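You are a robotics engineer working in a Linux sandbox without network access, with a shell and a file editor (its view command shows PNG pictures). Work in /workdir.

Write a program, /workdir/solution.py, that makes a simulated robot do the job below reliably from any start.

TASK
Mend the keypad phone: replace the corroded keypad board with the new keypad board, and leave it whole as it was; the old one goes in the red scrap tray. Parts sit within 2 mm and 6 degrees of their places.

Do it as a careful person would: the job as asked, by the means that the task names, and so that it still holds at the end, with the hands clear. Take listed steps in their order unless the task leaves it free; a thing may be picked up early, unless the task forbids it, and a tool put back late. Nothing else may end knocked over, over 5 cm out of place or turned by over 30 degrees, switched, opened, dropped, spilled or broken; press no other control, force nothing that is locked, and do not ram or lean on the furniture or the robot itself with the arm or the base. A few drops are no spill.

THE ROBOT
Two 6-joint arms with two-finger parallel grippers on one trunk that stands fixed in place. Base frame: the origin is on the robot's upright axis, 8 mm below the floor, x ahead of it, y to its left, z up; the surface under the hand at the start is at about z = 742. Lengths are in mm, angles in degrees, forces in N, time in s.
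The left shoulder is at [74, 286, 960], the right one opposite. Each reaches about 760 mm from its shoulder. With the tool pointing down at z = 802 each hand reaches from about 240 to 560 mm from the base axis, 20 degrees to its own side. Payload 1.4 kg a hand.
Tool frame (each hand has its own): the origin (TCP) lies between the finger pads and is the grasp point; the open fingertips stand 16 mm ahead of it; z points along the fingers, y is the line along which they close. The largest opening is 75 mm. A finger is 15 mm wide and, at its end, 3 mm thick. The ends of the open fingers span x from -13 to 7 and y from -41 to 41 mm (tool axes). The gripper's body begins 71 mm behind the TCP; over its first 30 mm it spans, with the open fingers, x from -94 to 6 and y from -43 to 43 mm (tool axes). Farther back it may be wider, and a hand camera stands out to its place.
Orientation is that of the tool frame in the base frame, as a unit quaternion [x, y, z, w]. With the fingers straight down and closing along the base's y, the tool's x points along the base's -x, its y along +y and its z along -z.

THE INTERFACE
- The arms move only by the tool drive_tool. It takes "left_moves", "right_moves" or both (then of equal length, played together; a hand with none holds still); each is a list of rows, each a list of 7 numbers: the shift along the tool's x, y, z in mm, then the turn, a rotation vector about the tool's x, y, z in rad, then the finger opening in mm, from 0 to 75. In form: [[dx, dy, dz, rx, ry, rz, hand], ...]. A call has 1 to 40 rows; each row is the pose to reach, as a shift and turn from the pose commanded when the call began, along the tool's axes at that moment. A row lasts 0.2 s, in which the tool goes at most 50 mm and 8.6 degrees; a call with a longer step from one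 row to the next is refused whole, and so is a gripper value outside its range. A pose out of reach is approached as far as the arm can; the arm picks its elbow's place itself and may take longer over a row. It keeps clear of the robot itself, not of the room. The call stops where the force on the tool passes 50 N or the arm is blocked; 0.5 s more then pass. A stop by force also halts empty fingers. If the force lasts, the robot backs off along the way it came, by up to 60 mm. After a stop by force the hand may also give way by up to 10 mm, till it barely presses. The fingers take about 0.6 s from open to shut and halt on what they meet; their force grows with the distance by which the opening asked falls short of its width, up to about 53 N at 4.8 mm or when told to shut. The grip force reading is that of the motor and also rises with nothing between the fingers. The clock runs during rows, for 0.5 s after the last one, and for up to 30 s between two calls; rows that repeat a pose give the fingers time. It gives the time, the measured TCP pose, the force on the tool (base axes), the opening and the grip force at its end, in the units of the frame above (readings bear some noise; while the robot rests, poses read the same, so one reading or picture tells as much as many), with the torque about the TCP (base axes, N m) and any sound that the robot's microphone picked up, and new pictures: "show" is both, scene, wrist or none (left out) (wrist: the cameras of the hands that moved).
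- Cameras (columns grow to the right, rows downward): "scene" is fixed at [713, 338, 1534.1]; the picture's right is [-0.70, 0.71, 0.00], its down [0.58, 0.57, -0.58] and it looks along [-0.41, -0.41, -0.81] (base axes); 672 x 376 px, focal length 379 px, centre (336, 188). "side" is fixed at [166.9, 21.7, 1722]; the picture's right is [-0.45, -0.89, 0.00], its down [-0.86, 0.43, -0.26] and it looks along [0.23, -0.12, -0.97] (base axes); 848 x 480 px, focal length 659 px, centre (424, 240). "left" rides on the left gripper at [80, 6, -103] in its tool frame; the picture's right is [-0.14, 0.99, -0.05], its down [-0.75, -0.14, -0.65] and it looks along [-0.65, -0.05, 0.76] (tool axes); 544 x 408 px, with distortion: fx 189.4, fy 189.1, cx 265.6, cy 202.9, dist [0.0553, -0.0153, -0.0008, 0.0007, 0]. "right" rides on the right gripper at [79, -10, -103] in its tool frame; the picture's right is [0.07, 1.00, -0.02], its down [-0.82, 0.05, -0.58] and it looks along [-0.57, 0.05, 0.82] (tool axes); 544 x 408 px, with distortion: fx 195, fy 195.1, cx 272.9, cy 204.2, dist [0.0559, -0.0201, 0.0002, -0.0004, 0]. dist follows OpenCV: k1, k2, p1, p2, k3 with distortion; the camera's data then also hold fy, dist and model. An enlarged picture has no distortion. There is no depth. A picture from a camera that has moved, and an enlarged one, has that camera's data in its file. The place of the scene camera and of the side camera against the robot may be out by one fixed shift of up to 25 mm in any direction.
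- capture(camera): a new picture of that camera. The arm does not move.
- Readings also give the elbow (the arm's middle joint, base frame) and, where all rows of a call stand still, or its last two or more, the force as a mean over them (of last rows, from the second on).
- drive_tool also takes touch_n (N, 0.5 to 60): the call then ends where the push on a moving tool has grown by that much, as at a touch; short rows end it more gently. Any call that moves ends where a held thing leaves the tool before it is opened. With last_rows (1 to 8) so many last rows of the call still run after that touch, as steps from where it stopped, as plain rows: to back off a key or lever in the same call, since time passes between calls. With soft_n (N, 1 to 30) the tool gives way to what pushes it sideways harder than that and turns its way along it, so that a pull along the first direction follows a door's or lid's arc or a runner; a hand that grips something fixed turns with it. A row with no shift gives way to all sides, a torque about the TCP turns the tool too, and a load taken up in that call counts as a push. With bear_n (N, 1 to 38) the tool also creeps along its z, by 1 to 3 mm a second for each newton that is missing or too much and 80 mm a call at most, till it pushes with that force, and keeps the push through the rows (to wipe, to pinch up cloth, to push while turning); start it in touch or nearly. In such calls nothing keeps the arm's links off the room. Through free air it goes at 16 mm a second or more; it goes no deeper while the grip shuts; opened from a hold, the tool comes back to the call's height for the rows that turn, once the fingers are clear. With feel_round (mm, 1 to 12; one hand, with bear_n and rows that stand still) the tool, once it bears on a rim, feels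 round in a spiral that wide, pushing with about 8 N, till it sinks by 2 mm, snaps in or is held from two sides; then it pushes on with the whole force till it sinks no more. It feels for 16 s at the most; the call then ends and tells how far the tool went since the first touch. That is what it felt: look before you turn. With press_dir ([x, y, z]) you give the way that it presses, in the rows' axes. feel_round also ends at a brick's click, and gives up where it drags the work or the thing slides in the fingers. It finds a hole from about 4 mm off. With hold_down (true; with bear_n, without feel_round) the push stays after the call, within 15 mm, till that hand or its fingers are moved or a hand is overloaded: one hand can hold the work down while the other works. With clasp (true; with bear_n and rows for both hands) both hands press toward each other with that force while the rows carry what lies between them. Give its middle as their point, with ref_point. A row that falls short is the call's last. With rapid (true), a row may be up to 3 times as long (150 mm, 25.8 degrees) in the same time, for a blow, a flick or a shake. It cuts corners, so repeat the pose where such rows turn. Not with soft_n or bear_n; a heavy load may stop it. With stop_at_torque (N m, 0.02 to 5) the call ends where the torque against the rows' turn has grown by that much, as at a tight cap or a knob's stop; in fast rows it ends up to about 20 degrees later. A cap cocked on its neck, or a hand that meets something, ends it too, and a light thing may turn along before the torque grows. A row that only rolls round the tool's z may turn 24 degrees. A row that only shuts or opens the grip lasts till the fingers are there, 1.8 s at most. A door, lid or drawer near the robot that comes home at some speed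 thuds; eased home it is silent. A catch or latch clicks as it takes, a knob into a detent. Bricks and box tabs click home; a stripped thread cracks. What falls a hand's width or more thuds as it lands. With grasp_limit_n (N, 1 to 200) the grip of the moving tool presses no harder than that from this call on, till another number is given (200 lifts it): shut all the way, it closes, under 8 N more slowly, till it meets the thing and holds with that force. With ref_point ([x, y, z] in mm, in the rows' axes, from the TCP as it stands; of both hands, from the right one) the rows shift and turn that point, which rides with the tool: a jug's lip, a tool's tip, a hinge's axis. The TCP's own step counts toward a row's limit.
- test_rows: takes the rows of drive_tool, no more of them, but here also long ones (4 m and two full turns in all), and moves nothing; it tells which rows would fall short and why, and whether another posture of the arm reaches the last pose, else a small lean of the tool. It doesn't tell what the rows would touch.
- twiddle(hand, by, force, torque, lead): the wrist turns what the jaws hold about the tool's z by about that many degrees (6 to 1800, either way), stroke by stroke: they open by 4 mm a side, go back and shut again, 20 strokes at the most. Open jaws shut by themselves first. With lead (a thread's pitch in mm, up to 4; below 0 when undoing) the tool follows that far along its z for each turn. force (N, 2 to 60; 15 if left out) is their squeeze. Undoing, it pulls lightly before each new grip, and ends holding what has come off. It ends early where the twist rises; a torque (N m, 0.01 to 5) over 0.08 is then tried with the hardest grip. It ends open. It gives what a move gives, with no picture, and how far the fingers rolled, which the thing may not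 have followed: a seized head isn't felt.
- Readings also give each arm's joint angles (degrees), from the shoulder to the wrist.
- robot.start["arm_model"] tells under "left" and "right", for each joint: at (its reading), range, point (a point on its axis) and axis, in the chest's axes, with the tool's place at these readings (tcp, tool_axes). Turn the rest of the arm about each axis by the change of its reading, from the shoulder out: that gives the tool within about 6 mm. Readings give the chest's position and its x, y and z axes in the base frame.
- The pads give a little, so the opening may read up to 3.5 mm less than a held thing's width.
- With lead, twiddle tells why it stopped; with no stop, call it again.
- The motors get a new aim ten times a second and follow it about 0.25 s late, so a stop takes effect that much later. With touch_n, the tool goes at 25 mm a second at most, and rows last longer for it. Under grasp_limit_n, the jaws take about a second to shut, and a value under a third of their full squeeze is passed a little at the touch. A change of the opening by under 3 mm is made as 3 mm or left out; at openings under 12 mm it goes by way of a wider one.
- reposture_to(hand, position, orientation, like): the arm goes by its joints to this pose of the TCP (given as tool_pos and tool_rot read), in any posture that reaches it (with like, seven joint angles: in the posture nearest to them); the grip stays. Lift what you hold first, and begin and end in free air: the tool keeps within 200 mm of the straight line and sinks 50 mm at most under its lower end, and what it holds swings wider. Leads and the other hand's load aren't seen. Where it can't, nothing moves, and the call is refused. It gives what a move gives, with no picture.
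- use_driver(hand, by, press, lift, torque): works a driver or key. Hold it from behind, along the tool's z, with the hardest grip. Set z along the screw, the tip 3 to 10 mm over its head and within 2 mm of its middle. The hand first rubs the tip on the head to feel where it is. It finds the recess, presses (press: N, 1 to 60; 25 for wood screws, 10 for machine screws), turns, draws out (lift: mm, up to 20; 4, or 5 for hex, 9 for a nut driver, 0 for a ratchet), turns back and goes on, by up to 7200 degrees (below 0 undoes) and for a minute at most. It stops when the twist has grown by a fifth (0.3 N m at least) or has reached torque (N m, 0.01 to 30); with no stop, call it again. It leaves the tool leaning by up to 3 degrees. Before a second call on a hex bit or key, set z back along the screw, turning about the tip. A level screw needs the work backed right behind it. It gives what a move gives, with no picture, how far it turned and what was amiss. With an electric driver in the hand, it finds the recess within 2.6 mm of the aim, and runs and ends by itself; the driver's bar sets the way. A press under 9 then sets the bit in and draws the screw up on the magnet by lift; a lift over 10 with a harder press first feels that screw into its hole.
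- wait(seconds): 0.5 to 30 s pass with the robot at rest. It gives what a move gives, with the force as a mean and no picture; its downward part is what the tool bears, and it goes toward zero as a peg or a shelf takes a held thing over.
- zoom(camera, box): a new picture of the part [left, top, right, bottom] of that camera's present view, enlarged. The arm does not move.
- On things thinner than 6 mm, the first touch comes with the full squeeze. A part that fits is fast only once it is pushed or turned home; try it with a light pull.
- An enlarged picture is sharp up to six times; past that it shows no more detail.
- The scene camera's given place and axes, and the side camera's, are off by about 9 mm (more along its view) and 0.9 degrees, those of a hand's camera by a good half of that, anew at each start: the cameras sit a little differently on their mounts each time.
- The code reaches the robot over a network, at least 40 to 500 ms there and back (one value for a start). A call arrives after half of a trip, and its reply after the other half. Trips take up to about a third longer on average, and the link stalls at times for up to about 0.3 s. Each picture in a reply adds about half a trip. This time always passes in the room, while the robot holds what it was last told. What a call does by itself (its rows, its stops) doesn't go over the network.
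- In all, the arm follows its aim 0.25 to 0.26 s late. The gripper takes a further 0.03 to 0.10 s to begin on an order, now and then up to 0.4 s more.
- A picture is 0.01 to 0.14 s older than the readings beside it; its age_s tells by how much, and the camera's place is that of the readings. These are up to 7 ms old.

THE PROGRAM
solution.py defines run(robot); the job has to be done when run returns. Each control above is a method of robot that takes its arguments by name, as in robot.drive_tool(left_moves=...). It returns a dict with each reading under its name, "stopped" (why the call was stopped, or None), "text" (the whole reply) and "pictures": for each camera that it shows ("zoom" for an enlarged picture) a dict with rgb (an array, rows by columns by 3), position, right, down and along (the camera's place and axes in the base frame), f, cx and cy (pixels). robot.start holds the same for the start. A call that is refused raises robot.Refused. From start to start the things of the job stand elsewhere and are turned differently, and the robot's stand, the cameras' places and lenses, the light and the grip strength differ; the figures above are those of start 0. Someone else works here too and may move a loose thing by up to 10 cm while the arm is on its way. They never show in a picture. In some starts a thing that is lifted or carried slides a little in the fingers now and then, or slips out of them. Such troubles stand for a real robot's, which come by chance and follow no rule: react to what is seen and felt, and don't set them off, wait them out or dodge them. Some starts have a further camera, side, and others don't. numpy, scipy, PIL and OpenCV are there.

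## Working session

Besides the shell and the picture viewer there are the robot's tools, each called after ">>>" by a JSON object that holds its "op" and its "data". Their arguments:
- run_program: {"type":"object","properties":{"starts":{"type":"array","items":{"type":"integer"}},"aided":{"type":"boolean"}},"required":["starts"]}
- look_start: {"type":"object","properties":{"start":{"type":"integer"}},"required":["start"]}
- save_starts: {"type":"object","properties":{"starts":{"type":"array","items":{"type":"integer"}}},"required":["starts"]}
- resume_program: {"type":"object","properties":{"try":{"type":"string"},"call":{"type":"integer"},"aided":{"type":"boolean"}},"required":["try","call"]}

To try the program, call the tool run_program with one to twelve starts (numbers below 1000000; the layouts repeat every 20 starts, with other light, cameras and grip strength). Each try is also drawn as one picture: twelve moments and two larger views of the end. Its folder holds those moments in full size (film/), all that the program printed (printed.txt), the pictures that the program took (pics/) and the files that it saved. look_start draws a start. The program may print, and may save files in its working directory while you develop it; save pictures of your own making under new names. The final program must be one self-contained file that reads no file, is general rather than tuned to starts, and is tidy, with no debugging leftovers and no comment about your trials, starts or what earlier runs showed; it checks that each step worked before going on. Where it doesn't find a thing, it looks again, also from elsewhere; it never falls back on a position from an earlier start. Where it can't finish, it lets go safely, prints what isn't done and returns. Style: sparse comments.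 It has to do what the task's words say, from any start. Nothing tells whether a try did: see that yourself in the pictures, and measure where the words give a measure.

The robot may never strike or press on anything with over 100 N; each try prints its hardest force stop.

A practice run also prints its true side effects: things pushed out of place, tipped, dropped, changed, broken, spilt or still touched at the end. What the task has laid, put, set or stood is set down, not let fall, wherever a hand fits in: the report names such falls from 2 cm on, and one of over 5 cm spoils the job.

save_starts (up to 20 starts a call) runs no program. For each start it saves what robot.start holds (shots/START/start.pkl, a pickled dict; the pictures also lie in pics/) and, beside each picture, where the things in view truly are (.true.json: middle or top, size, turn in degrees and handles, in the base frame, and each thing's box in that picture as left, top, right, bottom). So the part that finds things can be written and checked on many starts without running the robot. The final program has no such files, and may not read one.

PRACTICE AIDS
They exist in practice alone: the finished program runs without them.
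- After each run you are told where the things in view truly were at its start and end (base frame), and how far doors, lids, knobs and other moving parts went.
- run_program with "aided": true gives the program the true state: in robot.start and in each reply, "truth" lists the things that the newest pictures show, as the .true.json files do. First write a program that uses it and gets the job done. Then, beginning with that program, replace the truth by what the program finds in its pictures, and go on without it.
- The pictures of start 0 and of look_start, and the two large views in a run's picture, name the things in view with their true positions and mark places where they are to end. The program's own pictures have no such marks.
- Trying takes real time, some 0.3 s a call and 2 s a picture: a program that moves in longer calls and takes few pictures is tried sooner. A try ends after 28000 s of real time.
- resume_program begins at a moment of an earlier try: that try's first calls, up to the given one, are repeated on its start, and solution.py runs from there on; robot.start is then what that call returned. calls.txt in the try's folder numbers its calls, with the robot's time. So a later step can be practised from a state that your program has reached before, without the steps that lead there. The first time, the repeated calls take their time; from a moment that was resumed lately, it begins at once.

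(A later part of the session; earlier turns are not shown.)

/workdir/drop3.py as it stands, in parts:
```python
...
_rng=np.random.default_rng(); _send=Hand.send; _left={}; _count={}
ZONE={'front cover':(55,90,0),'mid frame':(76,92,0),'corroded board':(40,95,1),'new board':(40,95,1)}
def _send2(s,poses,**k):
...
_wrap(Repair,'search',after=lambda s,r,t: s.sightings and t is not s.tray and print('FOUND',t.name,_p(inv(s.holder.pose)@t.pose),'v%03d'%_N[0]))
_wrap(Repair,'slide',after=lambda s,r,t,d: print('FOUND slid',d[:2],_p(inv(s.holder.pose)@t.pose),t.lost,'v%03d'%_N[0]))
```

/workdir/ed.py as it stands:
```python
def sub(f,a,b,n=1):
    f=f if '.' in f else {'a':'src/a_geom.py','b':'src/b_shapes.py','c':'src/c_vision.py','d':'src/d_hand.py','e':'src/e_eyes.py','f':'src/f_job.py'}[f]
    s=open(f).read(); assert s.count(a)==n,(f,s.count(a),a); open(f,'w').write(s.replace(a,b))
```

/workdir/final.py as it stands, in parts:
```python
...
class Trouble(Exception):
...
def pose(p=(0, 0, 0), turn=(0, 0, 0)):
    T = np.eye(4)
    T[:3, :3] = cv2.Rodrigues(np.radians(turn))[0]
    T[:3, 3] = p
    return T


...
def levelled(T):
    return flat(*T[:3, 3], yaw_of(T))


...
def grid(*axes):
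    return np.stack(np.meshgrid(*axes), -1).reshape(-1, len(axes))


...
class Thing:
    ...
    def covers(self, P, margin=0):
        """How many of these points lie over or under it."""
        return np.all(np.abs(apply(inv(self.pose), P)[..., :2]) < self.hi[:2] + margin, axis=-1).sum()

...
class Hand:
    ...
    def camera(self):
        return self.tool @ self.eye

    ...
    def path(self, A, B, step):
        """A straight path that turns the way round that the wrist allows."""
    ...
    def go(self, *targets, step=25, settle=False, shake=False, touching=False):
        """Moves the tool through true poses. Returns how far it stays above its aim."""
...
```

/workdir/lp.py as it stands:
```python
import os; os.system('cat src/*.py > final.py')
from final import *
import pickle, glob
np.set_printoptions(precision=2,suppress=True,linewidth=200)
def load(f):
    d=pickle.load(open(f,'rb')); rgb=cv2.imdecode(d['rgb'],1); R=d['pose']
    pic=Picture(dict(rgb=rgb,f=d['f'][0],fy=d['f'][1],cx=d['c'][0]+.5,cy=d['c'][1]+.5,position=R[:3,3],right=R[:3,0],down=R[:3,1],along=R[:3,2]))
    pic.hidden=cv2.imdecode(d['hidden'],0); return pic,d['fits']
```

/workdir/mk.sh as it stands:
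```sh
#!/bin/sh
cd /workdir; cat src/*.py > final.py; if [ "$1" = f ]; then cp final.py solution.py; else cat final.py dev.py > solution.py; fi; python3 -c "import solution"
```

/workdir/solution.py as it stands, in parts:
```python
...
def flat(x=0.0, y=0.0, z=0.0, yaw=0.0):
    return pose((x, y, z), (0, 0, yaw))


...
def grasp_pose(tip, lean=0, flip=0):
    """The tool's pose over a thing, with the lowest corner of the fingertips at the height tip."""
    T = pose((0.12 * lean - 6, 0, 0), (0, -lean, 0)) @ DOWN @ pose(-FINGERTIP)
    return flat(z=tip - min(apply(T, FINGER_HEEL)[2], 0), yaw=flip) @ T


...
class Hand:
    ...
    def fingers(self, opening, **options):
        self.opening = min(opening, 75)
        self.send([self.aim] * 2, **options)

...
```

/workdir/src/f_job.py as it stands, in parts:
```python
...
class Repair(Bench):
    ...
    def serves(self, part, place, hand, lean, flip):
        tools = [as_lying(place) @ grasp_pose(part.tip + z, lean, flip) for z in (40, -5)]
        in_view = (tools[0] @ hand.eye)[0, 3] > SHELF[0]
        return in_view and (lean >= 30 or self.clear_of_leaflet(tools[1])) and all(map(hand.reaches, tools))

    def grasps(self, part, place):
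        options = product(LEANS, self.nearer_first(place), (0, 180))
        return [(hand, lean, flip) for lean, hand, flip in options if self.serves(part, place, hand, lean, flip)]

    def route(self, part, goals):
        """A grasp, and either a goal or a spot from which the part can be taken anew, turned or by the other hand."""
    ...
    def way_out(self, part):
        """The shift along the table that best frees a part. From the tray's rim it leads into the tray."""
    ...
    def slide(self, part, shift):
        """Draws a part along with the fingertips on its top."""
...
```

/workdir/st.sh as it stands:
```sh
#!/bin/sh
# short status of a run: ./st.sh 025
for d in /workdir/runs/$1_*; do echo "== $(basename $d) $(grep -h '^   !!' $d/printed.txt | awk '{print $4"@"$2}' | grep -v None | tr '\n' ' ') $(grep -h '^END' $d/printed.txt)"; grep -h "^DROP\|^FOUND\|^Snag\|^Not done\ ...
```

>>> {"op": "run_program", "data": {"starts": [1,2,3,5,6,8,10,14], "aided": true}}

```text
start 1: the program ran to its end; ended at 900 s after 352 calls; force stops 0; side effects: none; picture: runs/052_start1/film.png
truly, at the start (base frame, mm): new keypad board middle [455.0, -299.0, 746.0], turned -54.0 degrees; grey rubber keypad middle [370.0, 7.0, 764.0], turned -91.0 degrees; small phone display middle [415.0, 6.0, 762.0], turned -91.0 degrees; black back shell middle [393.0, 7.0, 753.0], turned -91.0 degrees; orange front cover middle [393.0, 7.0, 759.0], turned -91.0 degrees; scrap top [437.0, 322.0, 740.0], turned -70.0 degrees; red scrap tray middle [437.0, 322.0, 749.0], turned -70.0 degrees; narrow board rest middle [459.0, -298.0, 740.0], turned -48.0 degrees; leaflet middle [694.0, 16.0, 875.0], turned -89.0 degrees
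truly, at the end (base frame, mm): grey rubber keypad middle [369.0, 6.0, 764.0], turned -91.0 degrees; small phone display middle [415.0, 6.0, 762.0], turned -91.0 degrees; black back shell middle [393.0, 7.0, 753.0], turned -91.0 degrees; orange front cover middle [393.0, 7.0, 759.0], turned -90.0 degrees; corroded keypad board middle [440.0, 323.0, 742.0], turned -70.0 degrees; scrap top [437.0, 322.0, 740.0], turned -70.0 degrees; red scrap tray middle [437.0, 322.0, 749.0], turned -70.0 degrees; narrow board rest middle [459.0, -298.0, 740.0], turned -48.0 degrees; privacy film pack middle [136.0, -671.0, 644.0], turned -1.0 degrees; screen glass pack middle [131.0, -702.0, 646.0], turned -2.0 degrees
0 t0.0) err [-1.2 -1.9 -1.1] [-0.1  1.  -0.2] short -1.1 F [ 0.1 -0.9 -1. ]  e119
END t 900 cpu 99
================================================================================================================================================================================================================================================================================================================================================================================================================================================================================================================================================================================================================================================================================================================================================================================================================================================================================================================================================================================================================================================================================================================================================================================================================================================================================================================================================================================================================================================================================================================================================================================================================================================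================================================================================================================================================================================================================================================================================================================================================================================================================================================================================================================================================================================================================================================================================================================================================================================================================================================

start 2: the program ran to its end; ended at 744 s after 281 calls; force stops 0; side effects: none; picture: runs/052_start2/film.png
truly, at the start (base frame, mm): new keypad board middle [523.0, -307.0, 746.0], turned 98.0 degrees; grey rubber keypad middle [323.0, -42.0, 764.0], turned -91.0 degrees; small phone display middle [367.0, -43.0, 763.0], turned -91.0 degrees; black back shell middle [345.0, -42.0, 753.0], turned -91.0 degrees; orange front cover middle [345.0, -42.0, 759.0], turned -91.0 degrees; scrap top [461.0, 188.0, 740.0], turned -106.0 degrees; red scrap tray middle [461.0, 188.0, 749.0], turned -106.0 degrees; leaflet middle [647.0, -30.0, 871.0], turned -93.0 degrees; narrow board rest middle [519.0, -308.0, 740.0], turned -109.0 degrees
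truly, at the end (base frame, mm): new keypad board middle [346.0, -42.0, 754.0], turned -91.0 degrees; white mid frame middle [346.0, -43.0, 759.0], turned -91.0 degrees; grey rubber keypad middle [323.0, -42.0, 764.0], turned -91.0 degrees; small phone display middle [368.0, -43.0, 763.0], turned -91.0 degrees; gold earpiece middle [395.0, -43.0, 763.0], turned -91.0 degrees; black back shell middle [345.0, -42.0, 753.0], turned -91.0 degrees; orange front cover middle [345.0, -42.0, 759.0], turned -91.0 degrees; corroded keypad board middle [462.0, 188.0, 742.0], turned -106.0 degrees; scrap top [460.0, 188.0, 740.0], turned -106.0 degrees; narrow board rest middle [519.0, -308.0, 740.0], turned -109.0 degrees; red scrap tray middle [460.0, 188.0, 749.0], turned -106.0 degrees
0.0 t0.0) err [-2.9  1.3 -3. ] [0.  0.7 0.1] short -3.1 F [-0.6  0.7 -1.4]  e120
END t 744 cpu 102
=====================================================================================================================================================================================================================================================================================================================================================================================================================================================================================================================================================================================================================================================================================================================================================================================================================================================================================================================================================================================================================================================================================================================================================================================================================================================================================================================================================================================================================================================================================================================================================================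===========================================================================================================================================================================================================================================================================================================================================================================================================================================================================================================================================================================================================================================================================================================================================================================================================================================================================================================================

start 3: the program ran to its end; ended at 746 s after 254 calls; force stops 0; side effects: none; picture: runs/052_start3/film.png
truly, at the start (base frame, mm): new keypad board middle [573.0, -173.0, 741.0], turned 90.0 degrees; grey rubber keypad middle [386.0, 85.0, 760.0], turned -85.0 degrees; small phone display middle [432.0, 89.0, 759.0], turned -85.0 degrees; black back shell middle [410.0, 87.0, 748.0], turned -85.0 degrees; orange front cover middle [410.0, 87.0, 755.0], turned -85.0 degrees; scrap top [501.0, 401.0, 736.0], turned -107.0 degrees; red scrap tray middle [501.0, 401.0, 744.0], turned -107.0 degrees; narrow board rest middle [569.0, -178.0, 736.0], turned -90.0 degrees; leaflet middle [680.0, 105.0, 865.0], turned -76.0 degrees
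truly, at the end (base frame, mm): new keypad board middle [410.0, 87.0, 750.0], turned -85.0 degrees; white mid frame middle [410.0, 87.0, 755.0], turned -85.0 degrees; grey rubber keypad middle [387.0, 84.0, 760.0], turned -85.0 degrees; small phone display middle [432.0, 88.0, 759.0], turned -85.0 degrees; gold earpiece middle [460.0, 91.0, 759.0], turned -85.0 degrees; black back shell middle [410.0, 87.0, 748.0], turned -85.0 degrees; orange front cover middle [410.0, 87.0, 755.0], turned -85.0 degrees; corroded keypad board middle [502.0, 401.0, 738.0], turned -107.0 degrees; scrap top [501.0, 401.0, 736.0], turned -107.0 degrees; red scrap tray middle [501.0, 401.0, 744.0], turned -107.0 degrees; privacy film pack middle [219.0, -612.0, 640.0], turned 5.0 degrees; screen glass pack middle [217.0, -643.0, 640.0], turned 4.0 degrees; earpiece pack middle [212.0, -675.0, 629.0], turned 5.0 degrees; privacy film pack middle [234.0, -701.0, 635.0], turned 4.0 degrees; lens guard pack middle [231.0, -730.0, 633.0], turned 5.0 degrees; narrow board rest middle [569.0, -178.0, 736.0], turned -90.0 degrees
0 t0.0) err [ 1.3 -0.3 -2. ] [-0.1 -0.2 -0. ] short -1.9 F [ 1.3 -1.1  0.3]  e121
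END t 746 cpu 58
===============================================================================================================================================================================================================================================================================================================================================================================================================================================================================================================================================================================================================================================================================================================================================================================================================================================================================================================================================================================================================================================================================================================================================================================================================================================================================================================================================================================================================================================================================================================================================================================================================================================================================================================================================================================================================================================================================================================================================================================================================================================================================================================================================================================================================================================================================================================================================================================================================================================================================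=================

start 5: the program ran to its end; ended at 1398 s after 527 calls; force stops 0; side effects: none; picture: runs/052_start5/film.png
truly, at the start (base frame, mm): new keypad board middle [520.0, -190.0, 736.0], turned -75.0 degrees; grey rubber keypad middle [457.0, -71.0, 754.0], turned -79.0 degrees; small phone display middle [500.0, -63.0, 752.0], turned -79.0 degrees; black back shell middle [479.0, -67.0, 742.0], turned -79.0 degrees; orange front cover middle [479.0, -67.0, 749.0], turned -79.0 degrees; scrap top [517.0, 303.0, 730.0], turned -95.0 degrees; red scrap tray middle [517.0, 303.0, 738.0], turned -95.0 degrees; narrow board rest middle [515.0, -192.0, 730.0], turned -45.0 degrees; leaflet middle [751.0, -25.0, 858.0], turned -77.0 degrees
truly, at the end (base frame, mm): new keypad board middle [480.0, -67.0, 744.0], turned -79.0 degrees; white mid frame middle [480.0, -67.0, 748.0], turned -79.0 degrees; grey rubber keypad middle [457.0, -71.0, 754.0], turned -81.0 degrees; small phone display middle [501.0, -63.0, 752.0], turned -79.0 degrees; black back shell middle [479.0, -67.0, 742.0], turned -79.0 degrees; orange front cover middle [479.0, -67.0, 749.0], turned -80.0 degrees; corroded keypad board middle [522.0, 303.0, 732.0], turned -95.0 degrees; scrap top [517.0, 303.0, 730.0], turned -95.0 degrees; coiled cable middle [299.0, 667.0, 897.0]; red scrap tray middle [517.0, 303.0, 738.0], turned -95.0 degrees; narrow board rest middle [515.0, -192.0, 730.0], turned -45.0 degrees; bottom right small parts cabinet drawer middle [520.0, 688.0, 920.0], slid to 0.0 (shut 0.0, open 125.0); third right small parts cabinet drawer middle [520.0, 688.0, 993.0], slid to 0.0 (shut 0.0, open 125.0); second right small parts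 cabinet drawer middle [520.0, 688.0, 1066.0], slid to 0.0 (shut 0.0, open 125.0); top drawer middle [356.0, 805.0, 770.0], slid to 0.0 (shut 0.0, open 475.0)
truly, parts that move: bottom right small parts cabinet drawer slides from 0 (shut) to 125 (open) mm: 0 at the start, 0 to 0 on the way, 0 at the end; second right small parts cabinet drawer slides from 0 (shut) to 125 (open) mm: 0 at the start, 0 to 0 on the way, 0 at the end; top drawer slides from 0 (shut) to 475 (open) mm: 0 at the start, 0 to 0 on the way, 0 at the end; third right small parts cabinet drawer slides from 0 (shut) to 125 (open) mm: 0 at the start, 0 to 0 on the way, 0 at the end
t0.0) err [ 0.6  0.  -0.6] [ 0.6 -0.  -0.2] short -0.7 F [ 1.6  0.5 -0.9]  e122
END t 1397 cpu 126
=====================================================================================================================================================================================================================================================================================================================================================================================================================================================================================================================================================================================================================================================================================================================================================================================================================================================================================================================================================================================================================================================================================================================================================================================================================================================================================================================================================================================================================================================================================================================================================================================================================================================================================================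===========================================================================================================================================================================================================================================================================================================================================================================================================================================================================================================================================================================================================================================================================================================================================================================================

start 6: the program ran to its end; ended at 834 s after 313 calls; force stops 0; side effects: none; picture: runs/052_start6/film.png
truly, at the start (base frame, mm): new keypad board middle [479.0, -320.0, 752.0], turned 113.0 degrees; grey rubber keypad middle [299.0, -40.0, 770.0], turned -96.0 degrees; small phone display middle [342.0, -45.0, 768.0], turned -96.0 degrees; black back shell middle [321.0, -43.0, 759.0], turned -96.0 degrees; orange front cover middle [321.0, -43.0, 765.0], turned -96.0 degrees; scrap top [452.0, 287.0, 747.0], turned -102.0 degrees; narrow board rest middle [475.0, -318.0, 747.0], turned -93.0 degrees; leaflet middle [577.0, -57.0, 872.0], turned -102.0 degrees; red scrap tray middle [452.0, 287.0, 755.0], turned -102.0 degrees
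truly, at the end (base frame, mm): new keypad board middle [321.0, -43.0, 760.0], turned -96.0 degrees; white mid frame middle [321.0, -43.0, 765.0], turned -95.0 degrees; grey rubber keypad middle [300.0, -40.0, 770.0], turned -95.0 degrees; small phone display middle [342.0, -45.0, 768.0], turned -96.0 degrees; gold earpiece middle [369.0, -47.0, 768.0], turned -96.0 degrees; black back shell middle [321.0, -43.0, 759.0], turned -96.0 degrees; orange front cover middle [321.0, -43.0, 765.0], turned -96.0 degrees; corroded keypad board middle [454.0, 286.0, 748.0], turned -102.0 degrees; scrap top [452.0, 287.0, 747.0], turned -102.0 degrees; narrow board rest middle [475.0, -319.0, 747.0], turned -93.0 degrees; red scrap tray middle [452.0, 287.0, 755.0], turned -102.0 degrees; coiled cable middle [417.0, 711.0, 914.0]; bottom right small parts cabinet drawer middle [573.0, 670.0, 937.0], slid to 0.0 (shut 0.0, open 125.0)
truly, parts that move: bottom right small parts cabinet drawer slides from 0 (shut) to 125 (open) mm: 0 at the start, 0 to 0 on the way, 0 at the end; third right small parts cabinet drawer slides from 0 (shut) to 125 (open) mm: 0 at the start, 0 to 0 on the way, 0 at the end
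0 t0.0) err [-0.   1.  -3.6] [-0.1  0.7  0.3] short -3.6 F [-0.7 -0.1 -0.2]  e119
END t 834 cpu 63
=============================================================================================================================================================================================================================================================================================================================================================================================================================================================================================================================================================================================================================================================================================================================================================================================================================================================================================================================================================================================================================================================================================================================================================================================================================================================================================================================================================================================================================================================================================================================================================================================================================================================================================================================================================================================================================================================================================================================================================================================================================================================================================================================================================================================================================================================================================================================================================================================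===================================================================================================

start 8: the program ran to its end; ended at 1042 s after 370 calls; force stops 0; side effects: none; picture: runs/052_start8/film.png
truly, at the start (base frame, mm): new keypad board middle [443.0, -297.0, 743.0], turned 96.0 degrees; grey rubber keypad middle [353.0, -17.0, 761.0], turned -93.0 degrees; small phone display middle [398.0, -19.0, 759.0], turned -93.0 degrees; black back shell middle [376.0, -18.0, 749.0], turned -93.0 degrees; orange front cover middle [376.0, -18.0, 756.0], turned -93.0 degrees; scrap top [447.0, 312.0, 737.0], turned -143.0 degrees; narrow board rest middle [441.0, -300.0, 737.0], turned -113.0 degrees; leaflet middle [621.0, -8.0, 859.0], turned -91.0 degrees; red scrap tray middle [447.0, 312.0, 745.0], turned -143.0 degrees
truly, at the end (base frame, mm): new keypad board middle [376.0, -18.0, 751.0], turned -93.0 degrees; white mid frame middle [376.0, -17.0, 756.0], turned -93.0 degrees; grey rubber keypad middle [352.0, -16.0, 761.0], turned -93.0 degrees; small phone display middle [399.0, -18.0, 759.0], turned -93.0 degrees; gold earpiece middle [426.0, -20.0, 759.0], turned -93.0 degrees; black back shell middle [376.0, -18.0, 749.0], turned -93.0 degrees; orange front cover middle [376.0, -18.0, 756.0], turned -93.0 degrees; corroded keypad board middle [450.0, 312.0, 738.0], turned -143.0 degrees; scrap top [447.0, 313.0, 737.0], turned -142.0 degrees; red scrap tray middle [447.0, 313.0, 745.0], turned -142.0 degrees; narrow board rest middle [442.0, -298.0, 737.0], turned -112.0 degrees; coiled cable middle [342.0, 748.0, 904.0]; privacy film pack middle [90.0, -684.0, 640.0], turned -3.0 degrees; screen glass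 pack middle [84.0, -714.0, 642.0], turned -4.0 degrees
truly, parts that move: bottom right small parts cabinet drawer slides from 0 (shut) to 125 (open) mm: 0 at the start, 0 to 0 on the way, 0 at the end; third right small parts cabinet drawer slides from 0 (shut) to 125 (open) mm: 0 at the start, 0 to 0 on the way, 0 at the end
0.0 t0.0) err [-1.3  0.7 -4.8] [0.1 0.4 0.1] short -4.8 F [-0.5  0.2 -0.3]  e121
END t 1042 cpu 98
===============================================================================================================================================================================================================================================================================================================================================================================================================================================================================================================================================================================================================================================================================================================================================================================================================================================================================================================================================================================================================================================================================================================================================================================================================================================================================================================================================================================================================================================================================================================================================================================================================================================================================================================================================================================================================================================================================================================================================================================================================================================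=================================================================================================================================================================================================================================================================================================================================================================================================================================================

start 10: the program ran to its end; ended at 1029 s after 428 calls; force stops 0; side effects: none; picture: runs/052_start10/film.png
truly, at the start (base frame, mm): new keypad board middle [522.0, -256.0, 748.0], turned 65.0 degrees; grey rubber keypad middle [408.0, 55.0, 766.0], turned -91.0 degrees; small phone display middle [453.0, 54.0, 764.0], turned -91.0 degrees; black back shell middle [431.0, 55.0, 754.0], turned -91.0 degrees; orange front cover middle [431.0, 55.0, 761.0], turned -91.0 degrees; scrap top [437.0, 320.0, 742.0], turned -89.0 degrees; red scrap tray middle [437.0, 320.0, 750.0], turned -89.0 degrees; narrow board rest middle [518.0, -258.0, 742.0], turned -134.0 degrees; leaflet middle [723.0, 56.0, 880.0], turned -90.0 degrees
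truly, at the end (base frame, mm): new keypad board middle [431.0, 55.0, 756.0], turned -91.0 degrees; white mid frame middle [431.0, 55.0, 760.0], turned -91.0 degrees; grey rubber keypad middle [408.0, 56.0, 766.0], turned -91.0 degrees; small phone display middle [453.0, 55.0, 764.0], turned -91.0 degrees; gold earpiece middle [482.0, 54.0, 765.0], turned -39.0 degrees; black back shell middle [431.0, 55.0, 754.0], turned -91.0 degrees; orange front cover middle [342.0, 162.0, 747.0], turned -90.0 degrees; corroded keypad board middle [437.0, 320.0, 744.0], turned -89.0 degrees; scrap top [437.0, 320.0, 742.0], turned -89.0 degrees; leaflet middle [723.0, 56.0, 880.0], turned -90.0 degrees; red scrap tray middle [437.0, 320.0, 750.0], turned -89.0 degrees; privacy film pack middle [167.0, -620.0, 647.0], turned -1.0 degrees; narrow board rest middle [518.0, -258.0, 742.0], turned -134.0 degrees; screen glass pack middle [162.0, -651.0, 644.0], turned -2.0 degrees; earpiece pack middle [153.0, -682.0, 633.0], turned -1.0 degrees; privacy film pack middle [172.0, -710.0, 641.0], turned -2.0 degrees
he small parts in their places, putting the cover back, pressing the cover home.
END t 1029 cpu 87
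================================================================================================================================================================================================================================================================================================================================================================================================================================================================================================================================================================================================================================================================================================================================================================================================================================================================================================================================================================================================================================================================================================================================================================================================================================================================================================================================================================================================================================================================================================================================================================================================================================================================================================================================================================================================================================================================================================================================================================================================================================================================================================================================================================================================================================================================================================================================================================================================================================================================================================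

start 14: the program ran to its end; ended at 816 s after 291 calls; force stops 0; side effects: none; picture: runs/052_start14/film.png
truly, at the start (base frame, mm): new keypad board middle [493.0, -241.0, 749.0], turned 96.0 degrees; grey rubber keypad middle [400.0, 99.0, 767.0], turned -84.0 degrees; small phone display middle [443.0, 104.0, 766.0], turned -84.0 degrees; black back shell middle [422.0, 102.0, 756.0], turned -84.0 degrees; orange front cover middle [422.0, 102.0, 762.0], turned -84.0 degrees; scrap top [589.0, 444.0, 744.0], turned -72.0 degrees; narrow board rest middle [493.0, -238.0, 744.0], turned -86.0 degrees; leaflet middle [652.0, 121.0, 878.0], turned -81.0 degrees
truly, at the end (base frame, mm): new keypad board middle [422.0, 101.0, 758.0], turned -84.0 degrees; white mid frame middle [423.0, 101.0, 762.0], turned -84.0 degrees; grey rubber keypad middle [401.0, 98.0, 767.0], turned -83.0 degrees; small phone display middle [444.0, 104.0, 766.0], turned -84.0 degrees; gold earpiece middle [470.0, 106.0, 766.0], turned -84.0 degrees; black back shell middle [422.0, 102.0, 756.0], turned -84.0 degrees; orange front cover middle [422.0, 102.0, 762.0], turned -83.0 degrees; corroded keypad board middle [592.0, 446.0, 746.0], turned -71.0 degrees; scrap top [589.0, 444.0, 744.0], turned -72.0 degrees; privacy film pack middle [249.0, -602.0, 647.0], turned 6.0 degrees; narrow board rest middle [493.0, -238.0, 744.0], turned -86.0 degrees; screen glass pack middle [247.0, -633.0, 649.0], turned 5.0 degrees; red scrap tray middle [589.0, 444.0, 752.0], turned -72.0 degrees; earpiece pack middle [242.0, -665.0, 634.0], turned 6.0 degrees; privacy film pack middle [266.0, -690.0, 643.0], turned 5.0 degrees; lens guard pack middle [263.0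, -720.0, 641.0], turned 6.0 degrees
truly, parts that move: bottom right small parts cabinet drawer slides from 0 (shut) to 125 (open) mm: 0 at the start, 0 to 0 on the way, 0 at the end
y0.0 t0.0) err [ 1.9  0.4 -1.5] [-0.2  0.4 -0.2] short -1.6 F [1.5 0.6 1. ]  e118
END t 816 cpu 57
=================================================================================================================================================================================================================================================================================================================================================================================================================================================================================================================================================================================================================================================================================================================================================================================================================================================================================================================================================================================================================================================================================================================================================================================================================================================================================================================================================================================================================================================================================================================================================================================================================================================================================================================================================================================================================================================================================================================================================================================================================================================================================================================================================================================================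===============================================================================================================================================================================================================================================================================================
```

```bash
cd /workdir && ./st.sh 052 | cut -c1-100 | head -80
```

```text
== 052_start1 pop@121 snap@885  END t 900 cpu 99
      1 DROP mid frame (-55.5,-59.8,28.4 y-0.0 t2.3) t 383
      1 FOUND mid frame (-61.6,-72.7,-8.4 y0.2 t2.1) v051
      1 FOUND mid frame (-63.0,-117.9,-8.4 y-0.5 t0.1) v056
      1 Snag: the grip on the keypad is 42.2 mm wide.
      2 Snag: the grip on the keypad is 41.8 mm wide.
      1 The phone is mended and the corroded board is in the scrap tray.
== 052_start10 pop@124  END t 1029 cpu 87
      1 FOUND new board (97.8,-313.6,-2.3 y156.4 t0.5) v016
      1 DROP mid frame (-29.8,-57.4,34.9 y-3.8 t3.6) t 479
      1 FOUND mid frame (-53.5,-60.9,-1.7 y-0.4 t14.5) v062
      1 Snag: the grip on the keypad is 40.5 mm wide.
      1 FOUND earpiece (62.3,3.5,0.0 y-143.0 t0.0) v101
      2 Snag: the fingers don't get down beside the earpiece.
      1 FOUND earpiece (57.2,-1.5,0.0 y38.3 t0.0) v122
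      2 Snag: the fingers don't get down beside the earpiece.
      4 Snag: a pose is out of reach.
      1 Not done: having the small parts in their places, putting the cover back, pressing the cover
== 052_start14 pop@151 snap@802  END t 816 cpu 57
      1 DROP mid frame (-79.4,-104.3,32.0 y3.4 t2.0) t 249
      1 FOUND mid frame (-55.4,-58.5,-9.7 y-0.0 t12.2) v030
      1 Snag: the grip on the keypad is 39.6 mm wide.
      1 The phone is mended and the corroded board is in the scrap tray.
== 052_start2 pop@109 snap@728  END t 744 cpu 102
      1 DROP mid frame (-29.1,57.7,29.9 y-0.1 t1.7) t 427
      1 FOUND mid frame (-35.8,82.6,-8.5 y0.4 t1.2) v054
      1 FOUND mid frame (-38.0,113.7,-7.2 y-0.4 t0.4) v059
      1 The phone is mended and the corroded board is in the scrap tray.
== 052_start3 pop@134 snap@731  END t 746 cpu 58
      1 Snag: the new board isn't where it was.
      1 FOUND new board (-37.3,-248.5,-10.0 y-89.3 t0.9) v040
      1 DROP mid frame (-30.1,-55.7,37.2 y-3.1 t3.6) t 508
      1 FOUND mid frame (-49.9,-63.9,-2.1 y-1.3 t13.6) v055
      1 The phone is mended and the corroded board is in the scrap tray.
== 052_start5 pop@185 snap@1382  END t 1397 cpu 126
      1 DROP mid frame (-90.2,133.4,30.5 y-0.5 t2.0) t 286
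      1 FOUND mid frame (-68.1,101.9,9.2 y-4.6 t0.9) v041
      1 Snag: the grip on the mid frame is 49.4 mm wide.
      1 Snag: the grip on the mid frame is 48.4 mm wide.
      1 Snag: the front cover isn't where it was.
      1 FOUND mid frame (-66.8,101.8,10.3 y-6.7 t1.1) v051
      1 Snag: the grip on the mid frame is 48.4 mm wide.
      1 Snag: the grip on the mid frame is 49.3 mm wide.
      1 FOUND mid frame (-66.4,96.8,12.5 y-6.9 t0.9) v079
      1 FOUND keypad (-112.6,140.9,-8.0 y-4.9 t0.0) v125
      2 Snag: the fingers don't get down beside the keypad.
      1 FOUND keypad (-112.2,144.0,-8.0 y-3.6 t0.0) v145
      1 FOUND front cover (-94.9,74.6,-6.7 y8.8 t0.4) v159
      1 FOUND front cover (-96.9,83.6,-6.7 y9.1 t0.3) v162
      1 FOUND front cover (-97.7,87.2,-6.3 y9.1 t0.3) v165
      1 The phone is mended and the corroded board is in the scrap tray.
== 052_start6 pop@124 snap@819  END t 834 cpu 63
      1 DROP mid frame (-17.5,35.0,30.5 y0.8 t3.8) t 464
      1 FOUND mid frame (-14.3,61.4,-4.6 y0.2 t16.2) v055
      1 Snag: the mid frame isn't where it was.
      1 Snag: a move was refused: row 2 steps farther than a row can; nothing moved.
      1 FOUND mid frame (-42.2,135.8,-7.2 y-1.1 t0.6) v064
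      1 The phone is mended and the corroded board is in the scrap tray.
== 052_start8 pop,@136 snap@138 snap@1027  END t 1042 cpu 98
      1 Snag: the cover doesn't come loose.
      1 Snag: the left arm stopped in row 19 (left hand): the held thing left the tool; the commande
      1 FOUND corroded board (13.3,279.7,-3.2 y-49.6 t3.5) v041
      1 FOUND corroded board (-9.9,243.2,-5.5 y-50.4 t2.2) v045
      1 DROP mid frame (-38.7,-61.6,31.2 y-3.3 t2.3) t 648
      1 FOUND mid frame (-53.4,-77.1,-7.7 y0.3 t0.5) v070
      1 FOUND mid frame (-55.1,-115.7,-9.2 y3.1 t1.2) v076
      1 The phone is mended and the corroded board is in the scrap tray.
```

```bash
cd /workdir; grep -B9 -A3 "steps farther" runs/052_start6/printed.txt | cut -c1-140; echo; grep -m1 -B9 -A8 "a pose is out of reach" runs/052_start10/printed.txt | cut -c1-140; echo; grep -B14 -A2 "doesn't come loose" runs/052_start8/printed.txt | cut -c1-130
```

```text
> empty_hands t 535
> install mid frame t 538
> pick mid frame left 0 0 t 538
    go l (322.4,26.8,786.9 y-5.9 t10.0) err [-0.4  0.8  1. ] [-0.1 -0.  -0.2] short 1.0 F [-0.6  0.5  0.1] se e101
   v059 l phone holder r 4 q 0.95 [ 0.7  0.7  0.2 -0.1 -0.1  0. ] (332.2,-49.8,750.0 y-6.4 t0.1)
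   v059 l mid frame r 4 q 0.72 [-0.1 -0.   0.1 -0.   0.  -0. ] (320.4,19.8,746.2 y-6.0 t10.0)
    go l (321.9,23.8,769.3 y-6.0 t10.0) err [ 1.2 -0.7 -0.7] [ 0.1 -0.2 -0.2] short -0.8 F [ 0.6 -0.1  0.3] se e101
   v060 l phone holder r 4 q 0.95 [ 0.1 -0.4  0.  -0.   0.  -0. ] (331.5,-50.8,749.8 y-6.5 t0.0)
   v060 l mid frame r 4 q 0.70 [ 0.5  3.4 -3.8 10.1 -0.  -1. ] (321.2,22.4,741.9 y-7.0 t0.1)
Snag: a move was refused: row 2 steps farther than a row can; nothing moved.
> empty_hands t 547
> install mid frame t 550
> slide mid frame  t 550

> slide earpiece  t 995
    go l (485.8,77.0,797.0 y45.8 t0.0) err [-0.9  0.6 -1.1] [-0.4  0.1 -0.2] short -1.2 F [-0.1  0.   0.1] se e54
   v149 l phone holder r 4 q 0.92 [-0.2  0.1 -0.4  0.1 -0.2  0. ] (425.8,67.2,738.6 y0.4 t0.2)
   v149 l earpiece r 4 q 0.94 [-3.  -1.8  0.   0.   0.   2.7] (484.2,72.9,739.0 y48.5 t0.0)
    go l (484.9,73.6,797.0 y48.5 t0.0) err [2.2 0.  3.4] [ 0.6 -0.2 -0.1] short 3.6 F [ 1.1 -1.1 -0.4] se e56
   v150 l phone holder r 4 q 0.85 [ 0.4 -0.7 -0.5 -0.1 -0.1  0. ] (426.4,66.5,738.5 y0.4 t0.2)
   v150 l earpiece r 4 q 0.94 [0.1 0.7 0.  0.  0.  0. ] (483.8,73.4,739.0 y48.5 t0.0)
   fingers 20 21.0
    go l (547.9,137.6,754.0 y48.5 t0.0) err [ 2.7 -3.7  6.2] [ 1.  -0.1 -0.3] short 6.5 F [-2.2  1.1 -0.1] to e23
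Snag: a pose is out of reach.
> empty_hands t 1020
Snag: a pose is out of reach.
> empty_hands t 1022
Snag: a pose is out of reach.
> empty_hands t 1024
Snag: a pose is out of reach.
> empty_hands t 1027
Not done: having the small parts in their places, putting the cover back, pressing the cover home.

   v019 l phone holder r 4 q 0.50 [-0.   0.5  0.2  0.  -0.1  0.1] (375.6,-7.3,737.9 y-0.7 t0.1)
   v019 l phone holder r 25 q 0.50 [-0.   0.5  0.2  0.  -0.1  0.1] (375.6,-7.3,737.9 y-0.7 t0.1)
   v019 l phone holder r 12 q 0.50 [-0.   0.5  0.2  0.  -0.1  0.1] (375.6,-7.3,737.9 y-0.7 t0.1)
     in holder front cover [-0.4  1.5  4.3 -0.5 -0.6  0.1] [1.7 5.2]
    go l (417.7,-8.4,778.1 y-0.8 t1.0) err [-1.2  0.6 -6.2] [-0.2  0.1  0. ] short -6.2 F [ 3.1 -2.  -0.7] shto e48
   v020 l front cover r 4 q 0.90 [ 0.   0.  -0.1  0.1 -0.  -0. ] (374.2,-7.0,748.3 y-0.8 t0.4)
   v020 l phone holder r 4 q 0.95 [-0.  -1.3 -0.2 -0.1 -0.1 -0.2] (375.5,-9.1,737.5 y-1.0 t0.2)
     in holder front cover [-1.3  2.1  4.3  0.4  0.3  0.2] [2.7 4.8]
    go l (416.6,-6.5,772.1 y-0.7 t1.4) err [ 0.5 -0.3  1. ] [ 0.3 -0.2 -0.2] short 1.1 F [-1.2  1.1  0.6] seto e49
   fingers 62.8 62.8
    go l (417.3,-7.0,799.7 y-0.5 t1.0) err [ 0.1 -0.   0.1] [-0.  -0.1 -0. ] short 0.1 F [ 0.7 -1.2  0.7] se e46
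   v021 l phone holder r 4 q 0.97 [ 0.6  0.4  0.2 -0.1  0.   0.2] (376.1,-7.4,737.9 y-0.6 t0.1)
   v021 l front cover r 4 q 0.94 [ 0.7 -1.2 -3.8 -0.3  0.1 -0.7] (375.5,-7.6,745.6 y-1.0 t0.3)
     in holder front cover [-0.   0.2  1.3 -0.3  0.2 -0.3] [0.5 1.6]
Snag: the cover doesn't come loose.
> empty_hands t 169
> take_off front cover t 172
```

```bash
cd /workdir && cat > e_.py <<'EOF'
from ed import sub
sub('d','''    def path(self, A, B, step):''','''    def path(self, A, B, step, turn):''')
sub('d','''/ min(step, 5))) + 1''','''/ min(step, turn))) + 1''')
sub('d','''self.path(A, B, step):''','''self.path(A, B, step, 2.5 if shake else 5):''')
sub('e','''        level = guess[2, 3] if thing is hand.held else self.floor(thing, guess)
        if thing in (self.tray, *self.frame.riders) and abs(T[2, 3] - level) < 40:
            ray = T[:3, 3] - hand.camera[:3, 3]
            T = levelled(pose(ray * (level - T[2, 3]) / ray[2]) @ T)
        return T, quality

    def floor(self, thing, T):
        """The height of what lies under a thing whose picture doesn't tell its distance."""
        bases = (self.frame, self.holder) if thing in self.frame.riders else ()
        return next((base.pose[2, 3] + base.size[2] for base in bases if base.covers(T[:3, 3])), self.table)
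''','''        return self.grounded(hand, thing, T) if thing in (self.tray, *self.frame.riders) else T, quality

    def grounded(self, hand, thing, T):
        """A thing whose picture doesn't tell its distance lies on the first top that the line of sight meets."""
        def at(level):
            return levelled(pose(ray * (level - T[2, 3]) / ray[2]) @ T) if abs(T[2, 3] - level) < 40 else T

        ray = T[:3, 3] - hand.camera[:3, 3]
        if thing is hand.held:
            return at(thing.pose[2, 3])
        for base in (self.frame, self.holder) if thing in self.frame.riders else ():
            place = at(base.pose[2, 3] + base.size[2])
            if base.covers(place[:3, 3]):
                return place
        return at(self.table)
''')
sub('f','''    def way_out(self, part):
        """The shift along the table that best frees a part. From the tray's rim it leads into the tray."""''','''    def ways_out(self, part):
        """Shifts along the table that free a part, the best first. From the tray's rim the way leads into the tray."""''')
sub('f','''            return (self.tray.pose - part.pose)[:3, 3] * (0.7, 0.7, 0)''','''            return [(self.tray.pose - part.pose)[:3, 3] * (0.7, 0.7, 0)]''')
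sub('f','''        return min(grid(range(-55''','''        return sorted(grid(range(-55''')
sub('f','''    def slide(self, part, shift):
        """Draws a part along with the fingertips on its top."""
        hand, lean, flip = self.route(part, [part.pose])[0]
''','''    def slide(self, part):
        """Draws a part along with the fingertips on its top."""
        for shift, (hand, lean, flip) in product(self.ways_out(part), self.grasps(part, part.pose)[:8]):
            stroke = pose(shift + 12 * shift / np.linalg.norm(shift))  # the soft arm trails its command
            if self.serves(part, stroke @ part.pose, hand, lean, flip):
                break
        else:
            raise Trouble(f"no way is found to free the {part.name}")
''')
sub('f','''        lag = 12 * shift / np.linalg.norm(shift)
        hand.go(pressed, pose(shift + lag) @ pressed,''','''        hand.go(pressed, stroke @ pressed,''')
sub('f','''self.slide(obstacle, self.way_out(obstacle))''','''self.slide(obstacle)''')
EOF
python3 e_.py && ./mk.sh && grep -n "floor\|way_out\|\.path(" src/*.py mock.py | head; sed -i "s/after=lambda s,r,t,d: print('FOUND slid',d\[:2\],/after=lambda s,r,t: print('FOUND slid',/" drop3.py; timeout 550 python3 mock.py 1 2>&1 | tail -25 | cut -c1-150; grep -A12 "> slide front cover" runs/052_start5/printed.txt | grep "slide\|  go\|fingers\|cover r" | cut -c1-140 | tail -16
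```

```text
src/d_hand.py:164:            for T in self.path(A, B, step, 2.5 if shake else 5):
0 [7] ['fro -95,-105', 'mid -95,105', 'cor 46,292', 'new -80,-210']
1 [6] ['fro -95,105', 'mid -95,-104', 'cor 38,315']
2 [7] ['fro -65,-105', 'mid -50,105', 'cor 111,231', 'new 25,-210']
3 [7] ['fro -95,105', 'mid -95,-105', 'cor 118,304', 'new 9,-195']
4 [7] ['fro -4,105', 'mid 10,-104', 'cor -5,180', 'cor 82,300']
5 [6] ['fro -124,-105', 'mid -95,104', 'cor 107,355']
6 [7] ['fro -50,-105', 'mid -35,104', 'cor 95,341', 'new 25,-209']
7 [6] ['fro -65,105', 'mid -20,-104', 'cor 96,327']
8 [7] ['fro -80,104', 'mid -80,-104', 'cor 53,333', 'new 25,-134']
9 [6] ['fro -65,105', 'mid -20,-104', 'cor 70,296']
10 [7] ['fro -95,105', 'mid -95,-105', 'cor 1,265', 'new 25,-165']
11 [6] ['fro -80,104', 'mid -80,-105', 'cor -2,316']
12 [6] ['fro -95,-104', 'mid -80,105', 'cor 20,346']
13 [6] ['fro -65,104', 'mid -35,180', 'cor 111,320']
14 [7] ['fro -94,104', 'mid -94,-105', 'cor 201,323', 'new -140,-209']
15 [7] ['fro -65,-105', 'mid -35,105', 'cor 160,352', 'new -35,-225']
16 [7] ['fro -20,105', 'mid -20,-105', 'cor 128,320', 'new -50,-210']
17 [7] ['fro -65,105', 'mid -50,-105', 'cor 53,251', 'new -35,-210']
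18 [6] ['fro -95,-105', 'mid -94,105', 'cor 5,309']
19 [7] ['fro -95,-104', 'mid -95,105', 'cor 92,277', 'new 25,-165']
    go r (365.5,43.5,783.8 y19.7 t0.8) err [ 1.4  0.4 -0. ] [ 0.1 -0.3  0.2] short -0.1 F [1.  1.9 0.2] se e57
   v161 r front cover r 4 q 0.01 [ 0.  -3.6 20.  -2.7  2.9 -0.2] (366.0,39.9,744.7 y19.4 t3.2)
   v161 r front cover r 14 q 0.01 [ 0.  -3.5 20.2 -2.6  2.7 -0.1] (366.0,39.9,744.9 y19.5 t3.1)
    go r (250.0,-400.0,913.5 y0.0 t0.0) err [-1.2  1.4 -3.3] [ 0.2  0.6 -0.2] short -3.3 F [-0.1  1.3 -0.7]  e122
    go l (366.0,43.6,909.5 y10.3 t0.0) err [2.1 0.8 2.5] [ 1.  -0.2  0.1] short 2.4 F [-1.6  2.3 -0.9]  e73
> slide front cover  t 1221
    go l (250.0,400.0,913.5 y0.0 t0.0) err [1.8 0.1 1.3] [-0.1 -0.3 -0.5] short 1.3 F [ 0.5  0.4 -0.2]  e122
    go r (376.8,-3.9,782.8 y19.4 t0.0) err [-1.5 -0.3 -0. ] [ 0.1  0.2 -0.1] short 0.0 F [-0.6 -0.9 -1.3] se e68
   v163 r front cover r 4 q 0.94 [ 0.1  0.8  0.7  0.2 -0.2  0.5] (375.6,-3.5,725.5 y19.9 t0.3)
   fingers 39 39.0
    go r (355.4,32.2,752.6 y19.9 t0.0) err [ 4.8 -2.1  6.4] [-0.5 -0.8 -0.3] short 6.3 F [-1.9 -3.2  1. ] to e66
    go r (360.2,30.1,784.0 y20.2 t1.0) err [ 0.8 -1.1 -1.1] [-0.   0.1  0.2] short -1.1 F [-1.6 -1.7 -0.5] se e64
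   v164 r front cover r 4 q 0.08 [ 4.3  0.2  0.4 -0.1  0.5  1.3] (363.6,31.9,725.4 y21.5 t0.5)
   v164 r front cover r 14 q 0.02 [ 4.4  7.8 -1.2 -0.6  0.3 -2.1] (361.1,39.1,723.9 y18.0 t0.6)
    go r (250.0,-400.0,913.5 y0.0 t0.0) err [ 0.   1.7 -3.7] [ 0.2  0.4 -0.2] short -3.7 F [-1.1  1.5 -0.6]  e122
    go l (360.6,30.4,909.5 y10.3 t0.0) err [1.5 1.5 3.8] [ 0.9 -0.5 -0.1] short 3.6 F [-2.2  1.6 -0.1]  e72
```

```bash
cd /workdir && cat > e_.py <<'EOF'
from ed import sub
sub('f','''        """Draws a part along with the fingertips on its top."""''','''        """Draws a part along with the fingertips on its top, or in the cover's window."""''')
sub('f','''        touch = grasp_pose(part.size[2] + (10 if part.riders else 0), lean, flip)
''','''        x, z = {self.cover: (-16, 2), self.frame: (0, 10)}.get(part, (0, 0))
        touch = flat(x) @ grasp_pose(part.size[2] + z, lean, flip)
''')
sub('f','''hand.fingers(39 if part is self.cover else 20)''','''hand.fingers(22)''')
EOF
python3 e_.py && ./mk.sh && mkdir -p bak/src053 && cp src/*.py bak/src053/ && sed "s/'front cover':(55,90,0)/'front cover':(72,92,1)/" drop3.py >> solution.py && python3 -c "import solution"
```

```text
(no output)
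```

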